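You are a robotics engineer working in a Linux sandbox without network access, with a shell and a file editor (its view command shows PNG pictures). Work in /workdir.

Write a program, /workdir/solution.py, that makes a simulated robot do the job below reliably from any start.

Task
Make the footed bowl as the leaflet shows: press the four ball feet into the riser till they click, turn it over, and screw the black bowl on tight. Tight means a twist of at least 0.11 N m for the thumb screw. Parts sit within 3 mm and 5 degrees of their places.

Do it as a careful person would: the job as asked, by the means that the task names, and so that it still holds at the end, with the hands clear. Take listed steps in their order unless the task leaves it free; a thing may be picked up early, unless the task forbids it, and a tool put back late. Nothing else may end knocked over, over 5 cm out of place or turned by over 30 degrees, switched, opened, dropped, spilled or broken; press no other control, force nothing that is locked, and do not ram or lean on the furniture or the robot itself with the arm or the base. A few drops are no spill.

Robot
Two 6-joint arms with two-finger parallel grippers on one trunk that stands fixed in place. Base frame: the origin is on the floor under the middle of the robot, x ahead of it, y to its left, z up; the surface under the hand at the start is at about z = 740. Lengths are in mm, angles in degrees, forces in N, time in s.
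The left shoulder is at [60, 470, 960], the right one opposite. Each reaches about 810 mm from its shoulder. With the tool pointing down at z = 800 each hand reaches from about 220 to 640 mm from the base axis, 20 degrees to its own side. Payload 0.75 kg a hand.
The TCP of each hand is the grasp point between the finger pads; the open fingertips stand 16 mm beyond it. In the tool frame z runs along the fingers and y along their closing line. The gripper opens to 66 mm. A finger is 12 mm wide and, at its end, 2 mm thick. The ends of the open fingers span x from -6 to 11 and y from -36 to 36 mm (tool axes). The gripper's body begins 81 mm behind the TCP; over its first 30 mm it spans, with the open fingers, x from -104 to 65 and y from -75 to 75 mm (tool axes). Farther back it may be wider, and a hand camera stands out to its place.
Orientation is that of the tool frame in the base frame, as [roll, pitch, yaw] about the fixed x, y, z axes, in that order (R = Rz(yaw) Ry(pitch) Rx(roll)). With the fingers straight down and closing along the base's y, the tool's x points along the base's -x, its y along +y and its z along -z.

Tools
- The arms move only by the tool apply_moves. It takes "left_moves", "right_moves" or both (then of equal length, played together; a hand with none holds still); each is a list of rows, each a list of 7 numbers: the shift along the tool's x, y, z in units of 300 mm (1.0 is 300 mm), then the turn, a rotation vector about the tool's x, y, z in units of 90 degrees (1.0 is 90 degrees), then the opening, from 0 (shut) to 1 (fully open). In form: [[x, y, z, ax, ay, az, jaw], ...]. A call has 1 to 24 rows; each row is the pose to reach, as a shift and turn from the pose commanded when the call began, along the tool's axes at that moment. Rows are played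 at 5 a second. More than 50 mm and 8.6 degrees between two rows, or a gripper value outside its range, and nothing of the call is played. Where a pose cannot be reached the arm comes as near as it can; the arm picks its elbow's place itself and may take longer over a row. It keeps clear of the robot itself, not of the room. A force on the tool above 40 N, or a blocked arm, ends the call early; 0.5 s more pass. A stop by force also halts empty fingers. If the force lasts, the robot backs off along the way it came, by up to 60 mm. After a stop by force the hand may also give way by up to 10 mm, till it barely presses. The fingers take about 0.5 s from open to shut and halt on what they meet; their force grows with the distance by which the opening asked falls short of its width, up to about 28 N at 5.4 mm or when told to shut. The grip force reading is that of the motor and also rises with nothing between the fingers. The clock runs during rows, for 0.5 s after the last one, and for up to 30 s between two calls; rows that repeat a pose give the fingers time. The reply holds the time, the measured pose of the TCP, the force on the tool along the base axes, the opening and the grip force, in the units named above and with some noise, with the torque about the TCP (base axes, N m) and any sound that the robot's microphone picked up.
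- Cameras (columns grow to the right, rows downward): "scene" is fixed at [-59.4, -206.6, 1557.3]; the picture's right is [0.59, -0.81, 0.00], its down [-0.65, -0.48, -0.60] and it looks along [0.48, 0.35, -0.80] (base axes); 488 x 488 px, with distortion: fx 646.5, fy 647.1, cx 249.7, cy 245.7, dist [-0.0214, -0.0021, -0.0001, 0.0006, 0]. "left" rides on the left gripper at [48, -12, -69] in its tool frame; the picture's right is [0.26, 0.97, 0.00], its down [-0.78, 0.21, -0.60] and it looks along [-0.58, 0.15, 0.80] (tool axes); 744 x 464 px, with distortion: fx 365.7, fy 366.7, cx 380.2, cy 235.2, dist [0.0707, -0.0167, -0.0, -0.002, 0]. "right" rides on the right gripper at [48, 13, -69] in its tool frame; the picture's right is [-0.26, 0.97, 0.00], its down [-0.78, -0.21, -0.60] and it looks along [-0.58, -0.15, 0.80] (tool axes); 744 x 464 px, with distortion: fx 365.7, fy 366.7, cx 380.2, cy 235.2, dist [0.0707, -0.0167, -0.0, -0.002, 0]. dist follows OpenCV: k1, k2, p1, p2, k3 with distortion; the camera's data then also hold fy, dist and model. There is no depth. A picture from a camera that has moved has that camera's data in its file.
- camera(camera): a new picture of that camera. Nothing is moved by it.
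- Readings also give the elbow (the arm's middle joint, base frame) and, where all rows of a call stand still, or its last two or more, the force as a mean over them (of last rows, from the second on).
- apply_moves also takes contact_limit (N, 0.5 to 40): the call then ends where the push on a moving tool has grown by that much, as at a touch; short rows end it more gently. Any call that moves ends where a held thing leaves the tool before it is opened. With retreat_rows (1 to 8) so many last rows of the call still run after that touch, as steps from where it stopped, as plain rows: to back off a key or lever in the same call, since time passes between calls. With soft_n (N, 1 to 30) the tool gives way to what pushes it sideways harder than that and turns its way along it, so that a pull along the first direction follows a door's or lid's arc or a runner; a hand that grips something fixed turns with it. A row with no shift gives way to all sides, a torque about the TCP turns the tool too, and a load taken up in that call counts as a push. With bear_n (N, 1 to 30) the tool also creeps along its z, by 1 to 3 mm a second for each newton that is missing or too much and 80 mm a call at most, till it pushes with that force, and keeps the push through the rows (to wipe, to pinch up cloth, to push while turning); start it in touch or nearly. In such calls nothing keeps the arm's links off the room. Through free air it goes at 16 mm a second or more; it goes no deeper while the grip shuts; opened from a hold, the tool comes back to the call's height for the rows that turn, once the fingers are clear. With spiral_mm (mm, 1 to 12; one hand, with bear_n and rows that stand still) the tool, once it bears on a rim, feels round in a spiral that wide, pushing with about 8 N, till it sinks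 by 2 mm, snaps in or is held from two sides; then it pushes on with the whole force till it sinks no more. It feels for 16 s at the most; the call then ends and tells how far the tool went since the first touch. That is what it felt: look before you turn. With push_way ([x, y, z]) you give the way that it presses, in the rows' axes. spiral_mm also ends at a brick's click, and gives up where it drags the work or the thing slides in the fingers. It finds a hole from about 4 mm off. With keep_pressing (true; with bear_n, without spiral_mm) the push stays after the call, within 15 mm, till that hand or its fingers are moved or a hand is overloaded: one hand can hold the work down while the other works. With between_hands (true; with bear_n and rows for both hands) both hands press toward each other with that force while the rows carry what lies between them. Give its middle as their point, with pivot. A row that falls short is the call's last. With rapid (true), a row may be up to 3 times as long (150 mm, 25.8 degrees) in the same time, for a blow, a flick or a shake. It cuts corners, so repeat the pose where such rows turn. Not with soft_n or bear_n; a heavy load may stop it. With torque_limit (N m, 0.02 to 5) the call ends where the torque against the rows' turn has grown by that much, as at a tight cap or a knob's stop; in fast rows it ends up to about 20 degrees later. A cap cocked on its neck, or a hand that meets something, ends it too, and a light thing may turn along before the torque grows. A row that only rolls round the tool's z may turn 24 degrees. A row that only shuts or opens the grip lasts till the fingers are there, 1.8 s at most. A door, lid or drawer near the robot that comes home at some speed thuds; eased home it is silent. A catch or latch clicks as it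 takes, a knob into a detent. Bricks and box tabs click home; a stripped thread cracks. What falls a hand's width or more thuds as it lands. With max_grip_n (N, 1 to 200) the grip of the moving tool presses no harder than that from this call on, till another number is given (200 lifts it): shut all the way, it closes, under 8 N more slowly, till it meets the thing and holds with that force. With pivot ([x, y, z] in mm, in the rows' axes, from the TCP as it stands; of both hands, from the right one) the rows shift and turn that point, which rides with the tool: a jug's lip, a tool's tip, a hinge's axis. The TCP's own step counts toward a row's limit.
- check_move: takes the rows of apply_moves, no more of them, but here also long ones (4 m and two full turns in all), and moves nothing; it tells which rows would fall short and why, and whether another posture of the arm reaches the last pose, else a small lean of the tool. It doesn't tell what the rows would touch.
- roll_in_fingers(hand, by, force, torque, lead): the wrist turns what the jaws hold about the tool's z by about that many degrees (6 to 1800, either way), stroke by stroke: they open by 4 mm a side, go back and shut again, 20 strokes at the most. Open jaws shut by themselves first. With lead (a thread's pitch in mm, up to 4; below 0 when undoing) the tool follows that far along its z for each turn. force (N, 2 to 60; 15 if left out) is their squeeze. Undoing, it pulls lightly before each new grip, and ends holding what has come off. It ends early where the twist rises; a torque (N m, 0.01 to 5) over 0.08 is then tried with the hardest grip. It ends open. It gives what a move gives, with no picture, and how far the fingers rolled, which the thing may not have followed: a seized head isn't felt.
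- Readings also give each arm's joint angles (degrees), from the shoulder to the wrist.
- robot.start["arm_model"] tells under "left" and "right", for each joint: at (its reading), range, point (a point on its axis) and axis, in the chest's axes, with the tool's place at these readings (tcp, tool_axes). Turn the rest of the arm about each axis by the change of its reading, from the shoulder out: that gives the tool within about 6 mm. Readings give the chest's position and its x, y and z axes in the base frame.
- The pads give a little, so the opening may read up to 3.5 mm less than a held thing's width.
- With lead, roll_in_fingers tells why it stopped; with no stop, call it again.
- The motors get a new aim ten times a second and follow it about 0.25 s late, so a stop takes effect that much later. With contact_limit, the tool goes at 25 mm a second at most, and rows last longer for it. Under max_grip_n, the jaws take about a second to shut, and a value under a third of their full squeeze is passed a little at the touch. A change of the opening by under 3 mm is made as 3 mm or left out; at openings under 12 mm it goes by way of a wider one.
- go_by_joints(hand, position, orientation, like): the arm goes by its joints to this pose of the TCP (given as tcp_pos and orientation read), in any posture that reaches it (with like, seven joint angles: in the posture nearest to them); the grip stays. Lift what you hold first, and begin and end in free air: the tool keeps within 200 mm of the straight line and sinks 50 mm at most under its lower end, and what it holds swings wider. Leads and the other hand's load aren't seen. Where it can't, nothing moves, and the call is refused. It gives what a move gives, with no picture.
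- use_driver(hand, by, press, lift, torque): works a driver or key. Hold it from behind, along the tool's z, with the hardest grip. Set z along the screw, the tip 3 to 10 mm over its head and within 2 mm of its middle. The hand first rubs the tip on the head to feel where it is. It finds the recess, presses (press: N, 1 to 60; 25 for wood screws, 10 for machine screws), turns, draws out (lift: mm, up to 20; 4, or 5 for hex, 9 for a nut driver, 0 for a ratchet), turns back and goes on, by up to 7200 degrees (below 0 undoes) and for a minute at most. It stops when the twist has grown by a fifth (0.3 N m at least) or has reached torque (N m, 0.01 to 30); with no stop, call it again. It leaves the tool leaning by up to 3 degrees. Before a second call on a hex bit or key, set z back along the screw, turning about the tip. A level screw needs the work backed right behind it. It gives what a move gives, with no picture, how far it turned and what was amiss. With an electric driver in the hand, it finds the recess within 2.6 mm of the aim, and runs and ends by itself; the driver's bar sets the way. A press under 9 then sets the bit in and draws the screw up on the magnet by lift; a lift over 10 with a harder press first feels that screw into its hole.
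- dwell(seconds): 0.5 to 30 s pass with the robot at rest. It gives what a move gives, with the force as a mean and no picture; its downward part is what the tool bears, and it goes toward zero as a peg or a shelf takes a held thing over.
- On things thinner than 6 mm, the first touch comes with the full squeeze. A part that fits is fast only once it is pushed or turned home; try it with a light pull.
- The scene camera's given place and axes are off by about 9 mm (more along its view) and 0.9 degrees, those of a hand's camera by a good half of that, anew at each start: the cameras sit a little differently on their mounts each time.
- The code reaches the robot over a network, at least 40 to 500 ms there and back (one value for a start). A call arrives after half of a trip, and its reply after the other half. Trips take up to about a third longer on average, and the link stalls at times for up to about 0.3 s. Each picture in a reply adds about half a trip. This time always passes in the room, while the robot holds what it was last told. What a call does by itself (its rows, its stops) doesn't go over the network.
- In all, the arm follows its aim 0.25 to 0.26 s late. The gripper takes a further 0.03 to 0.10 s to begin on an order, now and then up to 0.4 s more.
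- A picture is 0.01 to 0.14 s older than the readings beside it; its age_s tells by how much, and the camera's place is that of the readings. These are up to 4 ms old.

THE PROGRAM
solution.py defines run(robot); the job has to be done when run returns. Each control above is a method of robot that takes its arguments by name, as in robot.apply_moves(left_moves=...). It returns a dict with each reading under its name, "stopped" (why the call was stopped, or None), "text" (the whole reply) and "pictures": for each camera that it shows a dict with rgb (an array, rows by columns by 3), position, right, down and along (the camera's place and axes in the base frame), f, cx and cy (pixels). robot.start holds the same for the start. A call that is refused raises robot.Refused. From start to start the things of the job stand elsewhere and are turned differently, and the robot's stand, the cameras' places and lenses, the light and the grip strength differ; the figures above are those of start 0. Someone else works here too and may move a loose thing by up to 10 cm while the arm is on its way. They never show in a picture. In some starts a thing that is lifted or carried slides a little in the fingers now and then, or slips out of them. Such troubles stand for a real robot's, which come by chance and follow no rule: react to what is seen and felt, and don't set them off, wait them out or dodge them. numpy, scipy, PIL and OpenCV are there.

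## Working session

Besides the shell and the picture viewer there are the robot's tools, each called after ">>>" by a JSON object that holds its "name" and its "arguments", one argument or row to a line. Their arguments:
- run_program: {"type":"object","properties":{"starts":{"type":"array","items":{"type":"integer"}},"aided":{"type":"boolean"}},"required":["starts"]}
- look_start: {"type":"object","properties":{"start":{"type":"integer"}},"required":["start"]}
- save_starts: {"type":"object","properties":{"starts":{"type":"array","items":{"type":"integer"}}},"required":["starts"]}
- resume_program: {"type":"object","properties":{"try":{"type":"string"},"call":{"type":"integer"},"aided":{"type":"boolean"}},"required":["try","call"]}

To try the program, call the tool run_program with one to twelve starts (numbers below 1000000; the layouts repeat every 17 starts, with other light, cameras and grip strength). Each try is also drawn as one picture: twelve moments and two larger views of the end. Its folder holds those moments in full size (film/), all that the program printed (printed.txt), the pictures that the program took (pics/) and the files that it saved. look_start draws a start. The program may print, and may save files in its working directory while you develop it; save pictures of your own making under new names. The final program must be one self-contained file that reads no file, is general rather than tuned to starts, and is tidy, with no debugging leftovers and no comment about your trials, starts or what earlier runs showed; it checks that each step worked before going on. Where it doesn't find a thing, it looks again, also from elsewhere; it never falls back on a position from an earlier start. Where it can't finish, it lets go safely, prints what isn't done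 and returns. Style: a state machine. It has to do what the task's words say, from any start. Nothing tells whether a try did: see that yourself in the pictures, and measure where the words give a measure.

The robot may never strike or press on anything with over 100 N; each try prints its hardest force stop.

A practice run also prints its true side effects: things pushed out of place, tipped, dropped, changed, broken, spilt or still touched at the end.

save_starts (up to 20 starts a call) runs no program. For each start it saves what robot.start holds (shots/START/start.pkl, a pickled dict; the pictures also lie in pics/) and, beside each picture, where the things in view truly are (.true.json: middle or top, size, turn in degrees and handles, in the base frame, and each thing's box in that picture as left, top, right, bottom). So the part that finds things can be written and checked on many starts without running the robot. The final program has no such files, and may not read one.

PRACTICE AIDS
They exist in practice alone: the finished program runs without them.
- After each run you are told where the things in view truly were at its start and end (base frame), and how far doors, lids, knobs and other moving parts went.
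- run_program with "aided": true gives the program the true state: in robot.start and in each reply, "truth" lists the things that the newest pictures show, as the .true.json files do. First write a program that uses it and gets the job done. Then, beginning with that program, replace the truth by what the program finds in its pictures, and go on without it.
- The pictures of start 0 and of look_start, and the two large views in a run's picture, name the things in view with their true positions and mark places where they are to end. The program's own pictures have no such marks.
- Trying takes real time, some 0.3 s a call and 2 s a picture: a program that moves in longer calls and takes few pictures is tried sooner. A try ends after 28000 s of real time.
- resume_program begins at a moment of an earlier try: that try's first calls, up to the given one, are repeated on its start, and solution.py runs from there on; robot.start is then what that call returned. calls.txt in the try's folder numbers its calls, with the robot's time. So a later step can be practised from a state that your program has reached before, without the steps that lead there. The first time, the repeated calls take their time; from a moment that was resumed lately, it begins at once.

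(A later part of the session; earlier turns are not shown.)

```bash
cd /workdir; cat parts/34_bowl.py parts/40_arm.py
```

```text
# ---------------------------------------------------------------------- bowl

def colourfulness(rgb):
    top = rgb.max(-1)
    return (top - rgb.min(-1)) / (top + 30)


def blackness(rgb):
    return np.clip((0.18 - colourfulness(rgb)) / 0.08, 0, 1) * (rgb.max(-1) < 190)


def find_bowl(views, places):
    return find_drum(views, places, blackness, BOWL_R, 0.0, 10)



def turned_points(top, axis, profile, count=96):
    """Points on a round body, given by (radius, depth under its top) pairs, with its axis pointing up."""
    radii, depths = np.array(profile, float).T[:, :, None, None]
    return (top + radii * ring(axis, count) - depths * axis).reshape(-1, 3)


def turned_outline(view, points):
    """Those of a convex body's points that make its outline in a picture, and the outline's outward normals."""
    pixels = view.project(points)
    hull = cv2.convexHull(pixels.astype(np.float32), returnPoints=False).ravel()
    way = unit(pixels[np.roll(hull, 1)] - pixels[np.roll(hull, -1)])
    normals = np.c_[-way[:, 1], way[:, 0]]
    normals *= np.sign(np.sum(normals * (pixels[hull] - pixels[hull].mean(0)), 1))[:, None]
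    return points[hull], normals


def fit_turned(views, top, axis, profile, outside, slack, tilt_slack, more=lambda top, axis: []):
    """Lay a round body's outline on the edges where `outside` rises in the pictures.

    `more` gives further misses of a pose.  Returns the middle of its top, its axis,
    and the share of its visible outline that agrees.
    """
    images, first = [outside(view) for view in views], (top, axis)
    widest = np.max(slack)
    for reach in (widest, widest / 2, min(widest / 2, 2.0), 1.0):
        marks, visible = [], 0
        for view, image in zip(views, images):
            points, normals = turned_outline(view, turned_points(top, axis, profile))
            pixels = view.project(points)
            edges, size = seek_edges(image, pixels, normals, reach * view.pixels_per_mm(top) + 1)
            shown = view.shows(edges + 3 * normals) & view.shows(edges - 3 * normals)
            sound = shown & (size > 0.12 * np.percentile(size * shown, 85))
            marks.append((view, points[sound] - top, edges[sound], normals[sound]))
            visible += shown.sum()
        spokes = np.array(across(axis))

        def misses(x):
            rotation = turn(x[3:] @ spokes)
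            return np.concatenate([np.sum((view.project(top + x[:3] + arms @ rotation.T) - edges) * normals, 1)
                                   for view, arms, edges, normals in marks]
                                  + [more(top + x[:3], rotation @ axis), (top + x[:3] - first[0]) / slack,
                                     np.degrees(rotation @ axis - first[1]) / tilt_slack])

        fit = least_squares(misses, np.zeros(5), loss="cauchy", f_scale=0.4 + reach / 4)
        top, axis = top + fit.x[:3], turn(fit.x[3:] @ spokes) @ axis
    return top, axis, np.sum(np.abs(fit.fun[:sum(len(mark[1]) for mark in marks)]) < 1.5) / max(visible, 15)


def off_bowl(view):
    """A picture that rises from the bowl's dark grey to whatever is behind it."""
    return colourfulness(view.soft) + 0.1 * np.log(view.soft.max(2) + 10)


def find_bowl_hole(view, guess, axis, slack):
    """The place of the hole in the bowl's floor, in the plane through a guess, or None."""
    image = np.dstack([np.log(view.soft + 8), 4 * colourfulness(view.soft)])
    spokes = ring(axis, 16)
    for reach, step in ((slack, 0.7), (0.8, 0.2)):
        places = guess + level_grid(np.zeros(3), reach, step)[:, :2] @ np.array(across(axis))
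        inner, outer, beyond = (sample(image, view.project(places[:, None] + (BOWL_HOLE_R + by) * spokes))
                                for by in (-0.9, 0.9, 2.7))
        scores = (np.sqrt(length(inner - outer)) - np.sqrt(length(outer - beyond))).mean(1)
        guess = places[scores.argmax()]
    return guess if scores.max() > 0.2 else None


def fit_bowl(views, rim, axis, slack, tilt_slack, **options):
    """The middle of the bowl's rim, its axis, and how well they fit."""
    return fit_turned(views, rim, axis, [(BOWL_R, 0)], off_bowl, slack, tilt_slack, **options)


def fit_held_bowl(view, rim, way):
    """The middle of a held bowl's rim and the way to its floor (tool axes), or None.

    They are sought round their usual values: the bowl may have swung or slid between the pads,
    but hardly across them.  Its hole and both edges of its rim tell how far.
    """
    tcp, axes = view.tool
    hole = find_bowl_hole(view, tcp + axes @ (rim + BOWL_FLOOR * way), -axes @ way, 14.0)
    if hole is None:
        return None
    eye, ray = (view.pos - tcp) @ axes, unit(hole - view.pos) @ axes
    spokes = ring(way, 150)
    pixels = view.project(tcp + (rim + BOWL_R * spokes) @ axes.T)
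    spokes = spokes[view.inside(pixels, -40) & (spokes[:, 0] > -0.05) | view.inside(pixels, -40) & (spokes[:, 1] > 0.6)]
    best = np.array([length(hole - view.pos) + 5, 0, 0])
    for blur, step, counts in ((2.0, 1.0, (13, 4, 10)), (1.0, 0.4, (4, 4, 4))):
        image = np.log(cv2.GaussianBlur(view.rgb, (0, 0), blur) + 10)
        tries = best + step * np.stack(np.meshgrid(*(np.arange(-n, n + 1) for n in counts)), -1).reshape(-1, 3)
        turns = Rotation.from_rotvec(np.c_[tries[:, 1:], np.zeros(len(tries))], degrees=True).as_matrix()
        ways, arms = turns @ way, np.einsum("nij,kj->nki", turns, spokes)
        rims = eye + tries[:, :1] * ray - BOWL_FLOOR * ways
        scores = -((rims - rim + 25 * (ways - way))[:, 1] / 1.5) ** 2 - (tries[:, 1] / 2) ** 2 - (tries[:, 2] / 5) ** 2
        for radius in (BOWL_R, BOWL_R - BOWL_WALL):
            pixels, inner = (view.project(tcp + (rims[:, None] + r * arms) @ axes.T) for r in (radius, radius - 1))
            along = unit(view.project(tcp + (rims[:, None] + radius * arms + np.cross(ways[:, None], arms)) @ axes.T) - pixels)
            side = blur * along[..., ::-1] * [1, -1]
            contrast = length(sample(image, pixels + side) - sample(image, pixels - side))
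            scores += GAIN * np.sum(np.log1p(contrast / 0.05) * view.inside(pixels), 1) / view.inside(pixels).sum(1).clip(20)
        best = tries[scores.argmax()]
    return rims[scores.argmax()], ways[scores.argmax()]


def fit_head(view, top, axis, slack, tilt_slack, **options):
    """The middle of the top of the screw's head, its axis, and how well they fit."""
    return fit_turned([view], top, axis, HEAD_SHAPE, lambda v: -goldness(v.soft), slack, tilt_slack, **options)

# ---------------------------------------------------------------------- arms

class Calibration:
    """A Kalman filter for the errors between an arm's readings and its true pose."""

    JOINTS, TILT, MOUNT, AIM = slice(0, 5), slice(5, 7), slice(7, 10), slice(10, 13)
    HEADING, ORIGIN, LIFT, LOCAL = 13, slice(14, 16), 16, slice(17, 23)
    LOCAL_SIZE = np.array([0.6, 0.6, 0.6, 0.12, 0.12, 0.12])

    def __init__(self, side, mount, aim):
        self.side, self.mount, self.aim = side, mount, aim
        self.x = np.zeros(23)
        self.spread = np.diag(np.r_[0.7, 0.7, 3, 3, 3, 0.5, 0.5, 5, 5, 5, 0.5, 0.5, 0.5,
                                    3, 30, 30, 3, self.LOCAL_SIZE] ** 2)
        self.grid_fits = 0
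        self.finger_fits = 0
        self.settled = False
        self.border = -180.0
        self.last = None

    def frame(self, x):
        """The rotation and shift from the arm's own frame to that of the mat's grid."""
        root, pivot, back = SHOULDER[self.side], np.array([400.0, 0, 0]), rot_z(-x[self.HEADING])
        rotation = back @ turn([*x[self.TILT], 0])
        return rotation, pivot + back @ (root - pivot) - rotation @ root + [*-x[self.ORIGIN], x[self.LIFT]]

    def tool(self, q, x=None):
        """The true TCP and tool axes at these joint readings."""
        x = self.x if x is None else x
        tcp, axes = linkage(self.side, q + np.r_[0, x[self.JOINTS]])[:2]
        (rotation, shift), local = self.frame(x), x[self.LOCAL]
        return rotation @ tcp + shift + local[:3], turn(local[3:]) @ rotation @ axes

    def camera(self, q, x=None):
        x = self.x if x is None else x
        tcp, axes = self.tool(q, x)
        axes = axes @ turn(x[self.AIM])
        return tcp + axes @ (self.mount + x[self.MOUNT]), axes @ self.aim

    def postures(self, tcp, axes):
        """The joint readings within the joints' ranges at which the tool truly has this pose."""
        (rotation, shift), local = self.frame(self.x), self.x[self.LOCAL]
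        found = postures(self.side, rotation.T @ (tcp - shift - local[:3]), rotation.T @ turn(local[3:]).T @ axes)
        found = [q - np.r_[0, self.x[self.JOINTS]] for q in found]
        return [q for q in found if np.all(q > JOINT_LOW) and np.all(q < JOINT_HIGH)]

    def learn(self, slopes, change, left):
        """Take in that quantities with these slopes changed so, and have this covariance left."""
        before = slopes @ self.spread @ slopes.T
        gain = self.spread @ slopes.T @ np.linalg.inv(before)
        self.x = self.x + gain @ change
        self.spread = self.spread - gain @ (before - left) @ gain.T

    def fade(self, q):
        """Errors that belong to one posture fade as the arm leaves it."""
        keep = np.ones(len(self.x))
        keep[self.LOCAL] = 0.9 * np.exp(-length(q - (q if self.last is None else self.last)) / 40)
        self.x = self.x * keep
        self.spread = self.spread * np.outer(keep, keep)
        self.spread[self.LOCAL, self.LOCAL] += np.diag((1 - keep[self.LOCAL] ** 2) * self.LOCAL_SIZE ** 2)
        self.last = q

    def loosen(self):
        """Allow that the mat has slid a little."""
        self.spread[self.ORIGIN, self.ORIGIN] += 3.0 ** 2 * np.eye(2)
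        self.spread[self.HEADING, self.HEADING] += 0.7 ** 2

    def see_fingers(self, view, q, width):
        view.pos, view.axes = self.camera(q)
        tcp, axes = self.tool(q)
        shift = fit_fingertips(view, tcp, axes, width)
        if shift is None:
            return
        slopes = np.eye(len(self.x))[self.MOUNT]
        before = slopes @ self.spread @ slopes.T
        if shift @ np.linalg.solve(before + np.eye(3), shift) < 25:
            left = np.linalg.inv(np.linalg.inv(before) + np.eye(3) / 0.6 ** 2)
            self.learn(slopes, left @ shift / 0.6 ** 2, left)
            self.finger_fits += 1

    def see_grid(self, view, q):
        view.pos, view.axes = self.camera(q)
        lines = grid_lines(view, self.border)
        if lines is None or (self.grid_fits == 0 and len(lines[0]) < 600):
            return False
        if self.grid_fits == 0:
            self.x[self.HEADING] += grid_heading(view, lines)
        pos, axes = self.camera(q)
        slopes = np.zeros((6, len(self.x)))
        for k, step in enumerate(0.05 * np.eye(len(self.x))):
            p, r = self.camera(q, self.x + step)
            slopes[:, k] = np.r_[p - pos, turn_of(r @ axes.T)] / 0.05
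        if not self.settled:
            self.spread[self.ORIGIN, self.ORIGIN] += 30.0 ** 2 * np.eye(2)
        fit = fit_grid(lines, pos - MAT_Z * UP, axes, slopes @ self.spread @ slopes.T)
        if fit is None:
            return False
        self.learn(slopes, *fit)
        for _ in range(2):
            p, r = self.camera(q)
            rest = np.r_[pos + fit[0][:3] - p, turn_of(turn(fit[0][3:]) @ axes @ r.T)]
            self.learn(slopes, rest, slopes @ self.spread @ slopes.T)
        self.grid_fits += 1
        return True


class Arm:
    """One arm: its readings, its camera, and moves that allow for sag and friction."""

    HEAVY_POINT = np.array([-6.0, 0, -123])
    SAG = np.array([0, 2.89, 1.45, 11.1, 6.2, 108])               # degrees for each metre of its lever
    STIFFNESS = np.array([1.35, 4.6, 4.0, 1.15, 1.6, 0.5])        # N m for each degree
    FRICTION = np.array([0.35, -0.05, 0.31, 0.08, 0.1, 0.33])     # degrees
    LOAD_FRICTION = np.array([0, 0.54, 0.2, 0, 0, 0])

    def __init__(self, robot, side, readings):
        self.robot, self.side, self.readings = robot, side, readings
        view = View(robot.start["pictures"][side])
        tcp, axes = self.read_pose()
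        self.cal = Calibration(side, axes.T @ (view.pos - tcp), axes.T @ view.axes)
        self.aimed = self.q - self.sag(self.q)
        self.goal, self.way = self.q, np.zeros(6)
        self.opening = min(self.width, FULL_OPEN)
        self.astray, self.clicked = False, False
        free = np.pad(~finger_mask(view, tcp, axes, FULL_OPEN), 1).astype(np.uint8)
        self.blank, self.window = view, cv2.distanceTransform(free, cv2.DIST_L2, 3)[1:-1, 1:-1]

    def reading(self, name):
        return np.array(self.readings[self.side + "_" + name], float)

    def read_pose(self):
        roll, pitch, yaw = self.reading("orientation")
        return self.reading("tcp_pos"), rot_z(yaw) @ rot_y(pitch) @ rot_x(roll)

    @property
    def q(self):
        return joints_at(self.side, *self.read_pose(), np.delete(self.reading("joint angles"), 2))

    @property
    def width(self):
        return float(self.reading("width"))

    def pose(self):
        return self.cal.tool(self.q)

    def look(self):
        """A picture from the hand camera, with the camera's true pose."""
        view = View(self.robot.camera(camera=self.side)["pictures"][self.side])
        axes = view.axes @ self.cal.aim.T
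        q = joints_at(self.side, view.pos - axes @ self.cal.mount, axes, self.q)
        if self.cal.finger_fits < 4 and self.width > 60:
            self.cal.see_fingers(view, q, self.width)
        view.q, (view.pos, view.axes) = q, self.cal.camera(q)
        view.fingers = finger_mask(view, *self.cal.tool(q), self.width)
        self.place(view)
        return view

    def place(self, view):
        """Give a picture its camera's true pose, learning from the grid in it."""
        self.cal.fade(view.q)
        view.on_grid = self.cal.see_grid(view, view.q)
        view.pos, view.axes = self.cal.camera(view.q)
        view.tool = self.cal.tool(view.q)

    def would_show(self, q, points):
        """Which points a picture from a posture would show well."""
        view = self.blank
        view.pos, view.axes = self.cal.camera(q)
        return (sample(self.window, view.project(points)) > 20) & (length(points - view.pos) < 1.5 * (view.pos[2] - MAT_Z))

    def slopes(self, q, point):
        """How a point of the tool shifts, in the arm's own frame, for a degree of each joint."""
        j = jacobian(self.side, q)
        return j[:3] + np.radians(np.cross(j[3:].T, linkage(self.side, q)[1] @ point)).T

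    def sag(self, q):
        """How far the joints come to rest beyond their command, friction aside."""
        return -np.degrees(self.slopes(q, self.HEAVY_POINT)[2]) / 1000 * self.SAG

    def command_for(self, q, push=0.0, point=np.zeros(3)):
        """The command that brings the joints to q, each moving its present way, while a point presses down."""
        lag = self.sag(q) + push * np.degrees(self.slopes(q, point)[2]) / 1000 / self.STIFFNESS
        friction = np.maximum(self.FRICTION + self.LOAD_FRICTION * np.abs(lag), 0.08)
        return q - lag + self.way * friction

    def send(self, commands, **options):
        """Play joint commands as rows of tool poses."""
        tcp, axes = linkage(self.side, self.aimed)[:2]
        rows = []
        for command in commands:
            p, r = linkage(self.side, command)[:2]
            rows.append([*(axes.T @ (p - tcp) / 300), *(turn_of(axes.T @ r) / 90), self.opening / FULL_OPEN])
        reply = self.robot.apply_moves(**{self.side + "_moves": np.array(rows).tolist()}, **options)
        self.aimed = commands[-1]
        self.take(reply)

    def take(self, reply):
        self.readings.update(reply)
        self.clicked |= any(line.startswith("heard") and ("snap" in line or "click" in line)
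                            for line in reply["text"].splitlines())
        if reply["stopped"]:
            self.astray = True
            raise Setback(reply["stopped"])

    def follow(self, path, pace=30.0, push=0.0):
        """Move through joint angles at `pace` mm a row, easing out at the end, pressing down with `push`."""
        path = np.vstack([self.q, path])
        steps = np.diff(path, axis=0)
        moves = [jacobian(self.side, q) @ step for q, step in zip(path, steps)]
        cost = [max(length(m[:3]) / pace, length(m[3:]) / min(6.0, pace / 3), np.abs(s).max() / 12, 1e-6)
                for m, s in zip(moves, steps)]
        marks = np.r_[0, np.cumsum(cost)]
        tail = np.array([0.9, 0.35, 0.1, 0.0])
        body = np.linspace(marks[-1], 0.9, max(int(np.ceil(marks[-1] - 0.9)), 0) + 1)[1:-1]
        commands, last = [], path[0]
        for left in np.r_[body, tail[tail < 0.8 * marks[-1]]]:
            q = np.array([np.interp(marks[-1] - left, marks, joint) for joint in path.T])
            moving = np.abs(q - last) > 0.04
            self.way = np.where(moving, np.sign(q - last), self.way)
            last = np.where(moving, q, last)
            commands.append(self.command_for(q, push))
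        self.goal = last
        commands = self.spaced(commands + commands[-1:])
        for k in range(0, len(commands), 24):
            self.send(commands[k:k + 24])

    def glide(self, tcp, axes, pace=15.0):
        """Move the tool straight to a pose."""
        self.follow(self.line_to((tcp, axes)), pace)

    def shift(self, by, pace=15.0):
        tcp, axes = self.pose()
        self.glide(tcp + by, axes, pace)

    def line_to(self, *poses):
        path = line_path(self, self.q, *poses)
        if path is None:
            raise Setback("a pose is out of the arm's reach")
        return path

    def where(self, point):
        """The place of a point that is given in the tool's frame."""
        tcp, axes = self.pose()
        return tcp + axes @ point

    def step(self, q, push=0.0, point=np.zeros(3), rows=1):
        """A small move toward joint angles; only joints with some way to go change their way."""
        self.way = np.where(np.abs(q - self.goal) > 0.03, np.sign(q - self.goal), self.way)
        self.goal = np.where(np.abs(q - self.goal) > 0.03, q, self.goal)
        command = self.command_for(q, push, point)
        self.send(self.spaced([(self.aimed + command) / 2] + [command] * rows))

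    def twist(self, by, pace=20.0, rest=0):
        """Turn the last joint alone, clockwise about the way the fingers point; gives the torque against that."""
        change = np.r_[np.zeros(5), HANDED[self.side] * by]
        parts = int(abs(by) / pace) + 1
        self.send([self.aimed + change * min(k + 1, parts) / parts for k in range(parts + rest)])
        self.goal, self.way[5] = self.goal + change, np.sign(change[5])
        return -self.reading("moment") @ self.read_pose()[1][:, 2]

    def wrist_shift(self, q, point, shift):
        """The turn of the two light wrist joints that shifts a point of the tool sideways."""
        j = (self.cal.frame(self.cal.x)[0] @ self.slopes(q, point))[:2, 3:5]
        return np.r_[0, 0, 0, np.linalg.solve(j.T @ j + 0.1 * np.eye(2), j.T @ shift[:2]), 0]

    def spaced(self, commands):
        """The commands with more put between any two that are too far apart for a row."""
        out, last = [], self.aimed
        for command in commands:
            (p, r), (p0, r0) = linkage(self.side, command)[:2], linkage(self.side, last)[:2]
            parts = int(max(length(p - p0) / 45, length(turn_of(r @ r0.T)) / 8)) + 1
            out += [last + (command - last) * (k + 1) / parts for k in range(parts)]
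            last = command
        return out

    def resync(self):
        """Make the commanded pose known again after a call that moved it by itself."""
        self.way = np.zeros(6)
        command = self.command_for(self.q)
        tcp, axes = linkage(self.side, command)[:2]
        orientation = Rotation.from_matrix(axes).as_euler("xyz", degrees=True)
        self.take(self.robot.go_by_joints(hand=self.side, position=tcp.tolist(), orientation=orientation.tolist(),
                                          like=np.insert(command, 2, 0).tolist()))
        self.aimed, self.astray = command, False

    def grip(self, opening, rows=2):
        self.opening = opening
        self.send([self.aimed] * rows)

    def shut_on(self, name, least, most):
        """Shut the fingers, and see by their opening that they have the thing."""
        self.grip(0, 3)
        if not least < self.width < most:
            raise Setback("the fingers missed the " + name)


class Feeler:
    """Small, soft moves of a held thing's tip, kept on their aim by the light wrist joints."""

    def __init__(self, arm, axes, tip):
        self.arm, self.axes, self.tip = arm, axes, tip
        self.trim = np.zeros(6)

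    def place(self):
        return self.arm.where(self.tip)

    def goal_for(self, target):
        return self.arm.line_to((target - self.axes @ self.tip, self.axes))[-1] + self.trim

    def aim(self, target, push=0.0):
        self.arm.step(self.goal_for(target), push, self.tip)
        self.trim += 0.8 * self.arm.wrist_shift(self.arm.q, self.tip, target - self.place())

    def circle(self, middle, step):
        """One step of a spiral round a place, bearing lightly on what lies under the tip."""
        target = middle + 0.72 * np.sqrt(step) * level(175 * np.sqrt(step))
        self.aim(at_height(target, min(middle[2] - 2, self.place()[2] - 1.5)), 2)

    def feel_in(self, mouth, depth):
        """Lower the tip onto a hole and feel round for it; true once it has sunk that deep."""
        for height in (6, 4, 2.5, 2, 0.5, -1):
            self.aim(mouth + height * UP)
        for step in range(8):
            self.circle(mouth, step)
            while mouth[2] - 12 < (height := self.place()[2]) < mouth[2] - 3:
                self.aim(at_height(mouth, height - 2), 3)
                if height - self.place()[2] < 0.5:
                    break
            if self.place()[2] < mouth[2] - depth:
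                print("   in after", step, self.place() - mouth)  #dev
                return True
        print("   not in", self.place() - mouth)  #dev
        return False
```

```bash
cd /workdir; cat parts/50_room.py; sed -n 1,330p parts/60_job.py
```

```text
# ---------------------------------------------------------------------- room

FINGER_BALLS = np.array([[1, 1, 13.5, 2.5], [6.5, 1, 13.5, 2.5], [-2, 2.5, 3, 3.5], [7, 2.5, 3, 3.5],
                         [-7, 5, -10, 5], [10, 5, -10, 5], [-12, 9, -25, 8], [14, 9, -25, 8], [1, 14, -25, 8],
                         [-14, 14, -45, 12], [16, 14, -45, 12], [-14, 14, -60, 12], [16, 14, -60, 12]])
BODY_BALLS = np.array([[x, y, -81, 13] for x in (-19, 19) for y in np.linspace(-64, 64, 7)]
                      + [[54, y, z, 9] for y in (-17, 0, 17) for z in (-75, -90)]
                      + [[x, y, z, 10] for x in (-107, -88, -69) for y in (-19, 0, 19) for z in (-99, -121)]
                      + [[0, 0, z, 42] for z in (-125, -160, -200)])


class Room:
    """What stands on the table, for keeping clear of it."""

    CELL, CORNER, SHAPE = 2.5, np.array([100.0, -520.0]), (260, 470)
    MAT_WIDTH, LEAFLET_LEAN, LEAFLET_TOP, CLUTTER_TOP = 535.0, 36.0, 1020.0, 768.0
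    STAND_FRONT, STAND_TOP, OUTSIDE_TOP = 190.0, 840.0, 810.0

    def __init__(self):
        rows, cols = np.indices(self.SHAPE)
        self.cells = np.dstack([self.CORNER[0] + self.CELL * rows, self.CORNER[1] + self.CELL * cols,
                                np.full(self.SHAPE, MAT_Z)])
        self.bare, self.shown = np.zeros(self.SHAPE, bool), np.zeros(self.SHAPE, bool)
        self.mat_near, self.mat_middle, self.leaflet_foot = 200.0, 150.0, 540.0
        self.to_clutter = np.zeros(self.SHAPE)
        self.things = {}

    def cells_in(self, views):
        """The cells that some pictures show, and those of them that one shows as bare mat."""
        shown, bare = np.zeros(self.SHAPE, bool), np.zeros(self.SHAPE, bool)
        for view in views:
            pixels = view.project(self.cells)
            here = view.shows(pixels) & (length(self.cells - view.pos) < 2.2 * (view.pos[2] - MAT_Z))
            shown |= here
            bare |= here & (sample(mat_mask(view).astype(np.float32), pixels) > 0.5)
        return shown, bare

    def take_in(self, views):
        shown, bare = self.cells_in(views)
        self.shown |= shown
        self.bare |= bare
        self.update()

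    def offset_of(self, views):
        """The shift by whole squares of the grid that lays the edges in these pictures on those seen before."""
        def edges(shown, bare):
            inner = ndimage.binary_erosion(shown, iterations=4)
            return np.array(np.gradient(ndimage.gaussian_filter(bare.astype(float), 1.2))) * inner

        old, new = edges(self.shown, self.bare), edges(*self.cells_in(views))

        def match(squares):
            moved = np.roll(new, np.multiply(squares, round(GRID_PITCH / self.CELL)), (1, 2))
            return np.prod(np.maximum(np.sum(old * moved, (1, 2)), 1))

        print("match", sorted((-int(match((i, j))), i, j) for i in range(-4, 5) for j in range(-4, 5))[:3])  #dev
        second, best = sorted(((i, j) for i in range(-4, 5) for j in range(-4, 5)), key=match)[-2:]
        return GRID_PITCH * np.array(best) if match(best) > 1.6 * match(second) else None

    def find_mat(self):
        """Place the mat, and the leaflet that stands on it, by the largest patch of cells seen bare."""
        patches = ndimage.label(self.bare)[0]
        mat = patches == np.bincount(patches.ravel(), self.bare.ravel()).argmax()
        xs, ys = self.cells[:, 0, 0], self.cells[0, :, 1]
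        window = np.ones(round(self.MAT_WIDTH / self.CELL))
        middle = ys[np.convolve(np.minimum(mat.sum(0), 40), window, "same").argmax()]
        wide = xs[mat[:, np.abs(ys - middle) < 180].sum(1) > 30]
        if not 100 < len(wide) < 200:
            raise Setback("the mat was not made out")
        self.mat_near, self.mat_middle, self.leaflet_foot = wide[0], middle, wide[-1] + self.CELL
        self.update()

    def update(self):
        clutter = (self.inside_mat(self.cells) > 8) & ~ndimage.binary_closing(self.bare)
        self.to_clutter = ndimage.distance_transform_edt(~clutter) * self.CELL

    def clear_round(self, point, radius):
        self.bare |= span(self.cells, point) < radius
        self.update()

    def inside_mat(self, points):
        """How far points lie inside the mat's near and side edges."""
        return np.minimum(points[..., 0] - self.mat_near, self.MAT_WIDTH / 2 - np.abs(points[..., 1] - self.mat_middle))

    def to_leaflet(self, points):
        x, y, z = np.moveaxis(points, -1, 0)
        lean = np.radians(self.LEAFLET_LEAN)
        face = (self.leaflet_foot - x) * np.cos(lean) + (z - MAT_Z) * np.sin(lean)
        return np.maximum.reduce([face, np.abs(y - self.mat_middle) - 220, z - self.LEAFLET_TOP])

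    def hides(self, eye, point):
        """Whether the leaflet stands between an eye and a point."""
        return self.to_leaflet(np.linspace(eye, point, 12)).min() < 0

    def within_work(self, points):
        near = np.minimum(*(span(points, shoulder) for shoulder in SHOULDER.values()))
        return ((points[..., 0] > self.STAND_FRONT) & (np.abs(points[..., 1]) < 520) & (near < 700)
                & (self.to_leaflet(points) > 5))

    def floor(self, point):
        """The height of what a small thing at this place rests on."""
        if "riser" in self.things and span(point, self.things["riser"][0]) < RISER_R:
            return self.things["riser"][2]
        return MAT_Z if self.inside_mat(point) > -6 else TABLE_Z

    def to_things(self, points, skip=()):
        """The distance of points from everything that stands on the table."""
        index = np.clip(((points[..., :2] - self.CORNER) / self.CELL).round().astype(int), 0, np.array(self.SHAPE) - 1)
        z = points[..., 2]
        gaps = [self.to_leaflet(points) - 6,
                np.maximum(self.MAT_WIDTH / 2 + 150 - np.abs(points[..., 1] - self.mat_middle), z - self.OUTSIDE_TOP),
                np.maximum(self.to_clutter[index[..., 0], index[..., 1]] - 2, z - self.CLUTTER_TOP)]
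        for name, (centre, radius, top) in self.things.items():
            if name not in skip:
                gaps.append(np.maximum(span(points, centre) - radius, z - top))
        return np.minimum.reduce(gaps)

    def gap(self, arm, q, opening=None, skip=(), load=None):
        """The least distance of the hand, and of balls that stand for its load, from the room."""
        tcp, axes = arm.cal.tool(q)
        finger = FINGER_BALLS + [0, (arm.width if opening is None else opening) / 2, 0, 0]
        balls = np.vstack([finger, finger * [1, -1, 1, 1], BODY_BALLS] + ([] if load is None else [load]))
        points = tcp + balls[:, :3] @ axes.T
        floor = points[:, 2] - np.where(self.inside_mat(points) > -5, MAT_Z, TABLE_Z)
        floor += np.where(balls[:, 3] < 4, 2 * (floor - balls[:, 3]), 0)     # fingertips may work close to it
        rotation, shift = arm.cal.frame(arm.cal.x)
        stand = np.maximum((points - shift) @ rotation[:, 0] - self.STAND_FRONT, points[:, 2] - self.STAND_TOP)
        return (np.minimum.reduce([self.to_things(points, skip), floor, stand]) - balls[:, 3]).min()


def strain(q):
    """A cost for postures near a joint's limit, the stretched arm or the straight wrist."""
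    margin = np.minimum(q - JOINT_LOW, JOINT_HIGH - q)
    return np.sum(np.maximum(1 - margin / 15, 0) ** 2) * 4 + 6 * max(1 - abs(q[4]) / 25, 0) ** 2


def line_path(arm, start, *poses):
    """Joint angles along straight ways from a posture through (TCP, axes) poses, or None."""
    path = [start]
    for tcp, axes in poses:
        p, r = arm.cal.tool(path[-1])
        twist = turn_of(axes @ r.T)
        parts = int(max(length(tcp - p) / 12, length(twist) / 4)) + 1
        for share in np.arange(1, parts + 1) / parts:
            options = arm.cal.postures(p + share * (tcp - p), turn(share * twist) @ r)
            q = min(options, key=lambda o: np.abs(o - path[-1]).max(), default=None)
            if q is None or np.abs(q - path[-1]).max() > 30:
                return None
            path.append(q)
    return path[1:]


def free_path(room, arm, start, goal, **hand):
    """A way through joint space from one posture to another that keeps clear of the room, or None."""
    def raised(q, up):
        tcp, axes = arm.cal.tool(q)
        return [q] + (up and line_path(arm, q, (tcp + up * UP, axes)) or [])

    ends = room.gap(arm, start, **hand), room.gap(arm, goal, **hand)
    best, widest = None, min(*ends, 8.0) - 2
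    for up, rise, fold in ((0, 0, 0), (0, 8, 0), (0, 16, 4), (50, 0, 0), (0, 25, 10), (50, 16, 4), (0, 35, 15),
                           (110, 0, 0), (110, 16, 4), (50, 35, 15), (0, 50, 20), (110, 50, 20)):
        out, back = raised(start, up), raised(goal, up)[::-1]
        lifted = np.clip(np.array([out[-1], back[0]]) + [0, -rise, fold, 0, 0, 0], JOINT_LOW + 1, JOINT_HIGH - 1)
        corners = [*out, *lifted, *back]
        path = np.vstack([np.linspace(a, b, int(np.abs((b - a) * [1, 1, 1, 0.5, 0.5, 0.5]).max() / 1.5) + 2)[1:]
                          for a, b in zip(corners, corners[1:])])
        excused = np.minimum(*(gap - 2 + 1.5 * np.abs(path - q).max(1) for gap, q in zip(ends, (start, goal))))
        gaps = np.array([room.gap(arm, q, **hand) for q in path])
        narrowest = gaps[gaps < excused].min(initial=35.0)
        if narrowest > widest:
            best, widest = list(path), narrowest
        if widest >= 35:
            break
    return best


@dataclass
class Reach:
    """The tool's axes at a piece of work, and the posture from which the way in to it is free."""
    cost: float
    axes: np.ndarray
    standoff: np.ndarray
    gap: float


def best_reach(room, arm, point, grip_at, choices, rise=0.0, back=0.0, margin=8.0, **hand):
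    """The best of (tool axes, cost) choices for bringing a point of the tool to a place, or None.

    The way in comes along the tool's z for `back` mm, then straight down for `rise` mm.
    """
    now, options = arm.q, []
    for axes, cost in choices:
        tcp = point - axes @ grip_at
        options += [(cost + strain(q) + np.abs(q - now).max() / 400, q, tcp, axes)
                    for q in arm.cal.postures(tcp, axes)]
    best = None
    for cost, q, tcp, axes in sorted(options, key=lambda o: o[0]):
        if best and cost >= best.cost:
            break
        gap = room.gap(arm, q, **hand)
        cost += 3 * max(1 - gap / margin, 0) ** 2
        if gap < 0 or (best and cost >= best.cost):
            continue
        way_out = line_path(arm, q, (tcp + rise * UP, axes), (tcp + rise * UP - back * axes[:, 2], axes))
        if way_out and min(room.gap(arm, w, **hand) for w in way_out) > min(gap, 5) - 1:
            cost += strain(way_out[-1]) / 2
            if not best or cost < best.cost:
                best = Reach(cost, axes, way_out[-1], gap)
    return best


# ------------------------------------------------------------------- the job

BALL_GRIP = np.array([4.0, 0.0, 9.0])           # where a ball sits between the fingers
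WALL_GRIP = np.array([4.0, 0.0, 7.0])           # where the fingers hold the bowl's wall
WALL_SPOT, WALL_SLOPE = np.array([65.0, 0.0, -9.0]), 13.0       # that spot from the rim's middle; the wall's slope
HEAD_GRIP = np.array([3.0, 0.0, 7.0])           # where the middle of the screw's head sits
TWIST_GRIP = np.array([0.5, 0.0, 4.0])          # the same, on the wrist's axis, for turning it
BALL_PRESS = np.array([3.8, 0.0, 26.5])         # where a ball lies under fingertips that are 12 mm apart
PAST_BOWL = unit([-0.42, -0.40, 1.02])          # the way in which the camera sees past a held bowl
SIGHT_GAP = np.array([13.0, 0.0, 16.0])         # the camera sees best past this point between the fingertips
LEVEL_GRIPS = [(tool_axes(heading, lean, roll), lean) for heading in range(0, 360, 15)
               for lean in (0, 12, 24, 36, 45) for roll in (0, 180) if lean or not roll]
FIRST_LOOKS = [(380, 130, 1000, 0, -10), (300, 100, 990, -10, -12), (400, 200, 960, -80, 10),
               (450, 150, 990, 0, 0), (400, 150, 960, 70, 0), (330, 60, 940, -45, 15)]

# The held ball's way while the riser is tipped over its rim, and the open fingers' way out from under it:
# distance ahead of the riser's new place, height over the mat, lean of the hand.
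TIP_ONTO_RIM = [(64, 120, 55), (62, 97, 57)]
TIP_OVER = [(46, 91, 58), (28, 84, 59)]
TIP_DOWN = [(5, 76, 60), (-28, 50, 65)]
SLIP_OUT = [(-62, 30, 60), (-82, 36, 56), (-100, 80, 45)]
STROKE = 270.0
TIGHT_TWIST = 0.165             # N m over the wrist's own friction; leaves a margin over the 0.11 asked for
RISER_PARTS = ["riser"] + [("fitted", k) for k in range(4)]


class State(Enum):
    SURVEY = auto()
    CHECK_RISER = auto()
    TAKE_FOOT = auto()
    LAY_FOOT = auto()
    FIT_FOOT = auto()
    PRESS_FEET = auto()
    TURN_OVER = auto()
    CHECK_TOP = auto()
    TAKE_BOWL = auto()
    SET_BOWL = auto()
    CHECK_BOWL = auto()
    TAKE_SCREW = auto()
    SET_SCREW = auto()
    TIGHTEN = auto()
    FINISH = auto()
    RECOVER = auto()
    DONE = auto()


@dataclass
class Hold:
    """What a hand holds: its middle and its pointing way in the tool's frame, and how it was taken."""
    arm: Arm
    name: str
    centre: np.ndarray
    way: np.ndarray
    width: float = 0.0
    home: np.ndarray = None

    @property
    def load(self):
        """Balls (x, y, z, radius) that bound the thing."""
        if self.name == "bowl":
            balls = turned_points(self.centre, -self.way, [(52, 14), (24, 36)], 10)
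            return np.c_[balls, np.full(len(balls), 16)]
        return np.array([[*self.centre, HEAD_R], [*(self.tip - 4 * self.way), PIN_R]])

    @property
    def tip(self):
        """The middle of the end that goes into its place."""
        return self.centre + {"screw": SCREW_H - HEAD_H / 2, "bowl": BOWL_H}.get(self.name, PIN_END) * self.way

    def upright(self, step):
        """Choices of the tool's axes with which the thing points straight down."""
        return [(rot_z(heading) @ swing(self.way, -UP), 0) for heading in range(0, 360, step)]


class Job:
    """The state machine: each state is the method of its name, and returns the next state."""

    def __init__(self, robot):
        readings = dict(robot.start)
        self.robot, self.room = robot, Room()
        self.left, self.right = Arm(robot, "left", readings), Arm(robot, "right", readings)
        self.parked = set()
        self.held = None
        self.surveys = self.setbacks = self.retakes = 0
        self.feet, self.mishaps, self.laid = [], [], []
        self.riser, self.heading, self.filled = None, 0.0, np.zeros(4, bool)
        self.clicked = []
        self.tipped = self.turned = self.bowl_on = self.screw_in = self.tight = False
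        self.insert_offset = np.zeros(3)

    # ---- moving and looking

    def travel(self, arm, goal, pace=40.0, **hand):
        """Bring an arm to a posture through free air, with the other arm out of the way."""
        self.park(self.right if arm is self.left else self.left)
        self.parked.discard(arm.side)
        self.move(arm, goal, pace, **hand)

    def move(self, arm, goal, pace, **hand):
        if self.held and self.held.arm is arm:
            hand["load"] = self.held.load
        path = free_path(self.room, arm, arm.q, goal, **hand)
        if path is None:
            raise Setback("no free way for the %s arm" % arm.side)
        arm.follow(path, pace)

    def park(self, arm):
        if arm.side not in self.parked:
            self.move(arm, self.lookout(arm, 380, 470, 1040, 0, 0), 40.0)
            self.parked.add(arm.side)

    @staticmethod
    def lookout(arm, x, y, z, heading, lean):
        """The posture for a pose given as the left arm's, mirrored for the right one, or None."""
        s = -HANDED[arm.side]
        options = postures(arm.side, np.array([x, s * y, z], float), tool_axes(s * heading, lean))
        return min((q for q in options if strain(q) < 2), key=lambda q: abs(q[3]), default=None)

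    def look_at(self, arm, point, distance, unlike=None):
        """A picture of a place from that far off; if an earlier one is given, from another side."""
        sight = unit(SIGHT_GAP - arm.cal.mount)
        choices = [(axes, angle_between(axes @ sight, -UP) / 40 + lean / 60) for axes, lean in LEVEL_GRIPS if lean < 40]
        if unlike:
            choices = [(axes, cost + max(35 - angle_between(axes @ sight, point - unlike.pos), 0) / 5)
                       for axes, cost in choices]
        reach = best_reach(self.room, arm, point, arm.cal.mount + distance * sight, choices,
                           margin=20, opening=FULL_OPEN)
        if reach is None:
            raise Setback("no place to look from")
        arm.opening = FULL_OPEN
        self.travel(arm, reach.standoff, opening=FULL_OPEN)
        view = arm.look()
        self.room.take_in([view])
        self.notice_bowl(view)
        return view

    def notice_bowl(self, view):
        """Keep track of the bowl, in case it has been moved."""
        if "bowl" in self.room.things:
            old = self.room.things["bowl"][0]
            places = level_grid(old, 120, 8.0)
            rim, score = find_bowl([view], places[self.room.to_leaflet(places) > 40])
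            if score > 0.45 and span(rim, old) > 20:
                print("bowl moved", old, rim, score)  #dev
                self.note_bowl(rim)

    def note_bowl(self, rim):
        tilted = self.room.inside_mat(rim) < 25
        self.room.things["bowl"] = (rim, BOWL_R + 5, rim[2] + (20 if tilted else 2))

    def note_riser(self, top):
        self.riser = top
        self.room.clear_round(top, RISER_R + 6)
        self.room.things["riser"] = (top, RISER_R, top[2])
        for k, socket in enumerate(socket_places(top, self.heading)):
            self.room.things.pop(("fitted", k), None)
            if self.filled[k] and not self.turned:
                self.room.things["fitted", k] = (socket, BALL_R, socket[2] + SEATED + BALL_R)

    def note_feet(self, feet):
        self.feet = feet
        for k in range(12):
            self.room.things.pop(("foot", k), None)
        for k, centre in enumerate(feet[:12]):
            self.room.things["foot", k] = (centre, BALL_R + 1, centre[2] + BALL_R)

    # ---- finding everything

    def survey(self):
        """Look over the whole table with both hands, place everything on it, and see how far the job is."""
        room, views = self.room, []
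        wanted = np.full(room.SHAPE, 2.0)
        self.surveys += 1
        for arm in (self.left, self.right):
            own = self.sweep(arm, wanted)
            if not arm.cal.settled:
                self.settle(arm, own)
            room.take_in(own)
            room.find_mat()
            arm.cal.border = room.mat_middle - room.MAT_WIDTH / 2 - 60
            views += own
        room.shown, room.bare = room.cells_in(views)
        room.find_mat()
        places = room.cells[::2, ::2].reshape(-1, 3)
        places = places[room.within_work(places)]
        heights = [MAT_Z + BOWL_H, BOWL_ON_RISER][:1 + self.turned]
        rim, score = max((find_bowl(views, places[::2] + (z - MAT_Z) * UP) for z in heights), key=lambda o: o[1])
        print("bowl", rim, score)  #dev
        self.bowl_on = bool(score > 0.4 and rim[2] > STANDING_TOP + HEAD_R)
        if score > 0.4:
            self.note_bowl(rim)
        if self.bowl_on:
            top = at_height(rim, STANDING_TOP)
        else:
            places, heights = places[room.inside_mat(places) > 20], [MAT_Z + RISER_H, STANDING_TOP][:1 + self.tipped]
            top, score = max((find_riser(views, places + (z - MAT_Z) * UP) for z in heights), key=lambda o: o[1])
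            print("riser", top, score)  #dev
            if score < 0.4:
                raise Setback("the riser was not seen")
        self.turned = bool(top[2] > MAT_Z + RISER_H + SEATED)
        self.note_riser(top)
        gold = gold_things(views, room, [at_height(top, SCREW_SET - HEAD_H / 2)] if self.screw_in else [])
        gold = [p for p in gold if span(p, top) > RISER_R + 5]
        print("gold", *gold)  #dev
        self.note_feet([p for p in gold if p[2] < SCREW_TOP - HEAD_H])
        for head in [p for p in gold if p[2] > SCREW_TOP - HEAD_H][:1]:
            room.things["screw"] = (at_height(head, SCREW_TOP), HEAD_R + 2, SCREW_TOP)
        return State.CHECK_BOWL if self.bowl_on else State.CHECK_TOP if self.turned else State.CHECK_RISER

    def sweep(self, arm, wanted):
        """Pictures from above, each chosen to show the most of what is still wanted on the arm's side."""
        arm.opening, views = FULL_OPEN, []
        if arm.cal.settled:
            arm.cal.loosen()
        else:
            arm.cal = Calibration(arm.side, arm.cal.mount, arm.cal.aim)
            for q in self.first_looks(arm):
                self.travel(arm, q)
                views.append(arm.look())
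        cells, wanted = self.room.cells[::8, ::8], wanted[::8, ::8]
        work = self.room.within_work(cells - [60, 0, 0] * np.array(not self.left.cal.settled))
        work &= (span(cells, SHOULDER[arm.side]) < 640) & (cells[..., 0] > 220) & (np.abs(cells[..., 1]) < 440)
        for view in views:
            wanted -= arm.would_show(view.q, cells)
        options = [(q, arm.would_show(q, cells)) for q in self.lookouts(arm)]

        def worth(option):
            q, seen = option
            novel = min([length(arm.cal.camera(q)[0] - view.pos) / 60 for view in views] + [1])
            return np.sum(np.maximum(wanted, 0) ** 2 * work * seen) * novel / (1 + np.abs(q - arm.q).max() / 500)

        while len(views) < 12 and worth(best := max(options, key=worth)) > 20:
            self.travel(arm, best[0])
            views.append(arm.look())
            wanted -= best[1]
        print(arm.side, len(views), "views", sum(v.on_grid for v in views), "on grid", arm.cal.finger_fits, "unseen", np.sum((wanted > 1) * work), np.sum((wanted > 0) * work))  #dev
        return views

    def lookouts(self, arm):
        """Postures well above the table, other ones at each survey."""
        slip = 27 * ((self.surveys - 1) % 3)
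        options = [self.lookout(arm, x + slip, y + slip, 990, heading, lean) for x in (270, 350, 430)
                   for y in range(-70, 480, 90) for heading in range(-90, 91, 45) for lean in (-15, 0, 15)]
        return [q for q in options if q is not None and self.room.gap(arm, q) > 40]

    def first_looks(self, arm):
        """Varied postures that show the mat's grid; the right arm goes by what the left one has seen."""
        if arm is self.left:
            slip = 25 * ((self.surveys - 1) % 3)
            options = [self.lookout(arm, x, y + slip, *rest) for x, y, *rest in FIRST_LOOKS]
            return [q for q in options if q is not None]
        frame = slice(arm.cal.HEADING, arm.cal.ORIGIN.stop)
        arm.cal.x[frame], arm.cal.border = self.left.cal.x[frame], self.left.cal.border
        cells = self.room.cells[::8, ::8]
        bare = self.room.bare[::8, ::8] & (self.room.inside_mat(cells) > 0)
        options = [(np.sum(arm.would_show(q, cells) * bare / length(cells - arm.cal.camera(q)[0]) ** 3), q)
                   for q in self.lookouts(arm)]
        chosen = []
        for _ in range(6):
            chosen.append(max(options, key=lambda o: o[0] * min([length(o[1] - q) for q in chosen] + [60]))[1])
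        return chosen[:1] + sorted(chosen[1:], key=lambda q: q[5])

    def settle(self, arm, views):
        """Fix an arm's frame to the mat's grid, the right arm's to the same square as the left's."""
        for view in views:
            arm.place(view)
        if sum(view.on_grid for view in views) < 3:
            raise Setback("the mat's grid was not made out")
        for view in views:
            view.pos, view.axes = arm.cal.camera(view.q)
        offset = self.room.offset_of(views) if arm is self.right else np.zeros(2)
        if offset is None:
            raise Setback("the two hands' pictures were not matched")
        arm.cal.x[arm.cal.ORIGIN] -= offset
        arm.cal.settled = True
        for view in views:
            arm.place(view)

    # ---- the feet

    def check_riser(self):
        """Measure the riser and see which of its sockets are filled."""
        view = self.look_at(self.left, self.riser, 225)
        top = fit_riser(view, self.riser)
        if top is None:
            raise Setback("the riser is not where it was")
        bore = fit_hole(view, top, BORE_R)
        top = top if bore is None else bore
        heading = socket_heading(view, top)
        if heading is None:
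            raise Setback("the riser's sockets were not made out")
        sockets = socket_places(top, heading)
        strays = [ball for ball in balls_on(view, top) if span(sockets, ball).min() > 7]
        self.heading = heading
        self.filled = np.array([has_ball(view, socket + SEATED * UP) and all(span(socket, ball) > 12 for ball in strays)
                                for socket in sockets])
        self.note_riser(top)
        self.note_feet([foot for foot in self.feet if span(foot, top) > RISER_R] + strays)
        print("riser", top, heading, self.filled, bore is not None, strays)  #dev
        if self.filled.sum() > len(self.clicked):
            return State.PRESS_FEET
        return State.TURN_OVER if self.filled.all() else State.TAKE_FOOT

    def fitting_grasp(self, centre, way, skip=()):
        """The left hand's grasp of a lying foot from behind, with which it can be fitted at once, or None."""
        tilt = angle_between(way, -UP)
        choices = [(tool_axes(bearing(way), lean, 180), (tilt - lean - 45) / 8)
                   for lean in range(12, 41, 2) if 38 < tilt - lean < 57]
        reach = best_reach(self.room, self.left, centre, BALL_GRIP, choices, back=55, opening=40, skip=skip)
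        return reach if reach and reach.gap > 2 and reach.cost < 5 else None

    def carrying_grasp(self, centre, way, skip):
        """The arm and the best grasp by which to lay a foot anew."""
        choices = [(axes, lean / 40 + 3 * (way @ axes[:, 1]) ** 2 + max(angle_between(way, axes[:, 2]) - 125, 0) / 8)
                   for axes, lean in LEVEL_GRIPS if abs(way @ axes[:, 1]) < 0.65]
        options = [(arm, best_reach(self.room, arm, centre, BALL_GRIP, choices, back=55, opening=40, skip=skip))
                   for arm in (self.left, self.right)]
        options = [(arm, reach) for arm, reach in options if reach]
        if not options:
            raise Setback("a foot lies where no hand can take it")
        return min(options, key=lambda o: o[1].cost + 0.7 * (o[0] is self.right))

    def sight_foot(self, view, guess):
        """The middle of the lying foot that a picture shows near a place."""
        spots = [view.on_level(pixel, guess[2]) for pixel, _ in gold_spots(view)]
        spot = min(spots, key=lambda p: span(p, guess), default=None)
        centre = None if spot is None or span(spot, guess) > 18 else fit_ball(view, spot)
        if centre is None:
            raise Setback("a foot is not where it was")
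```

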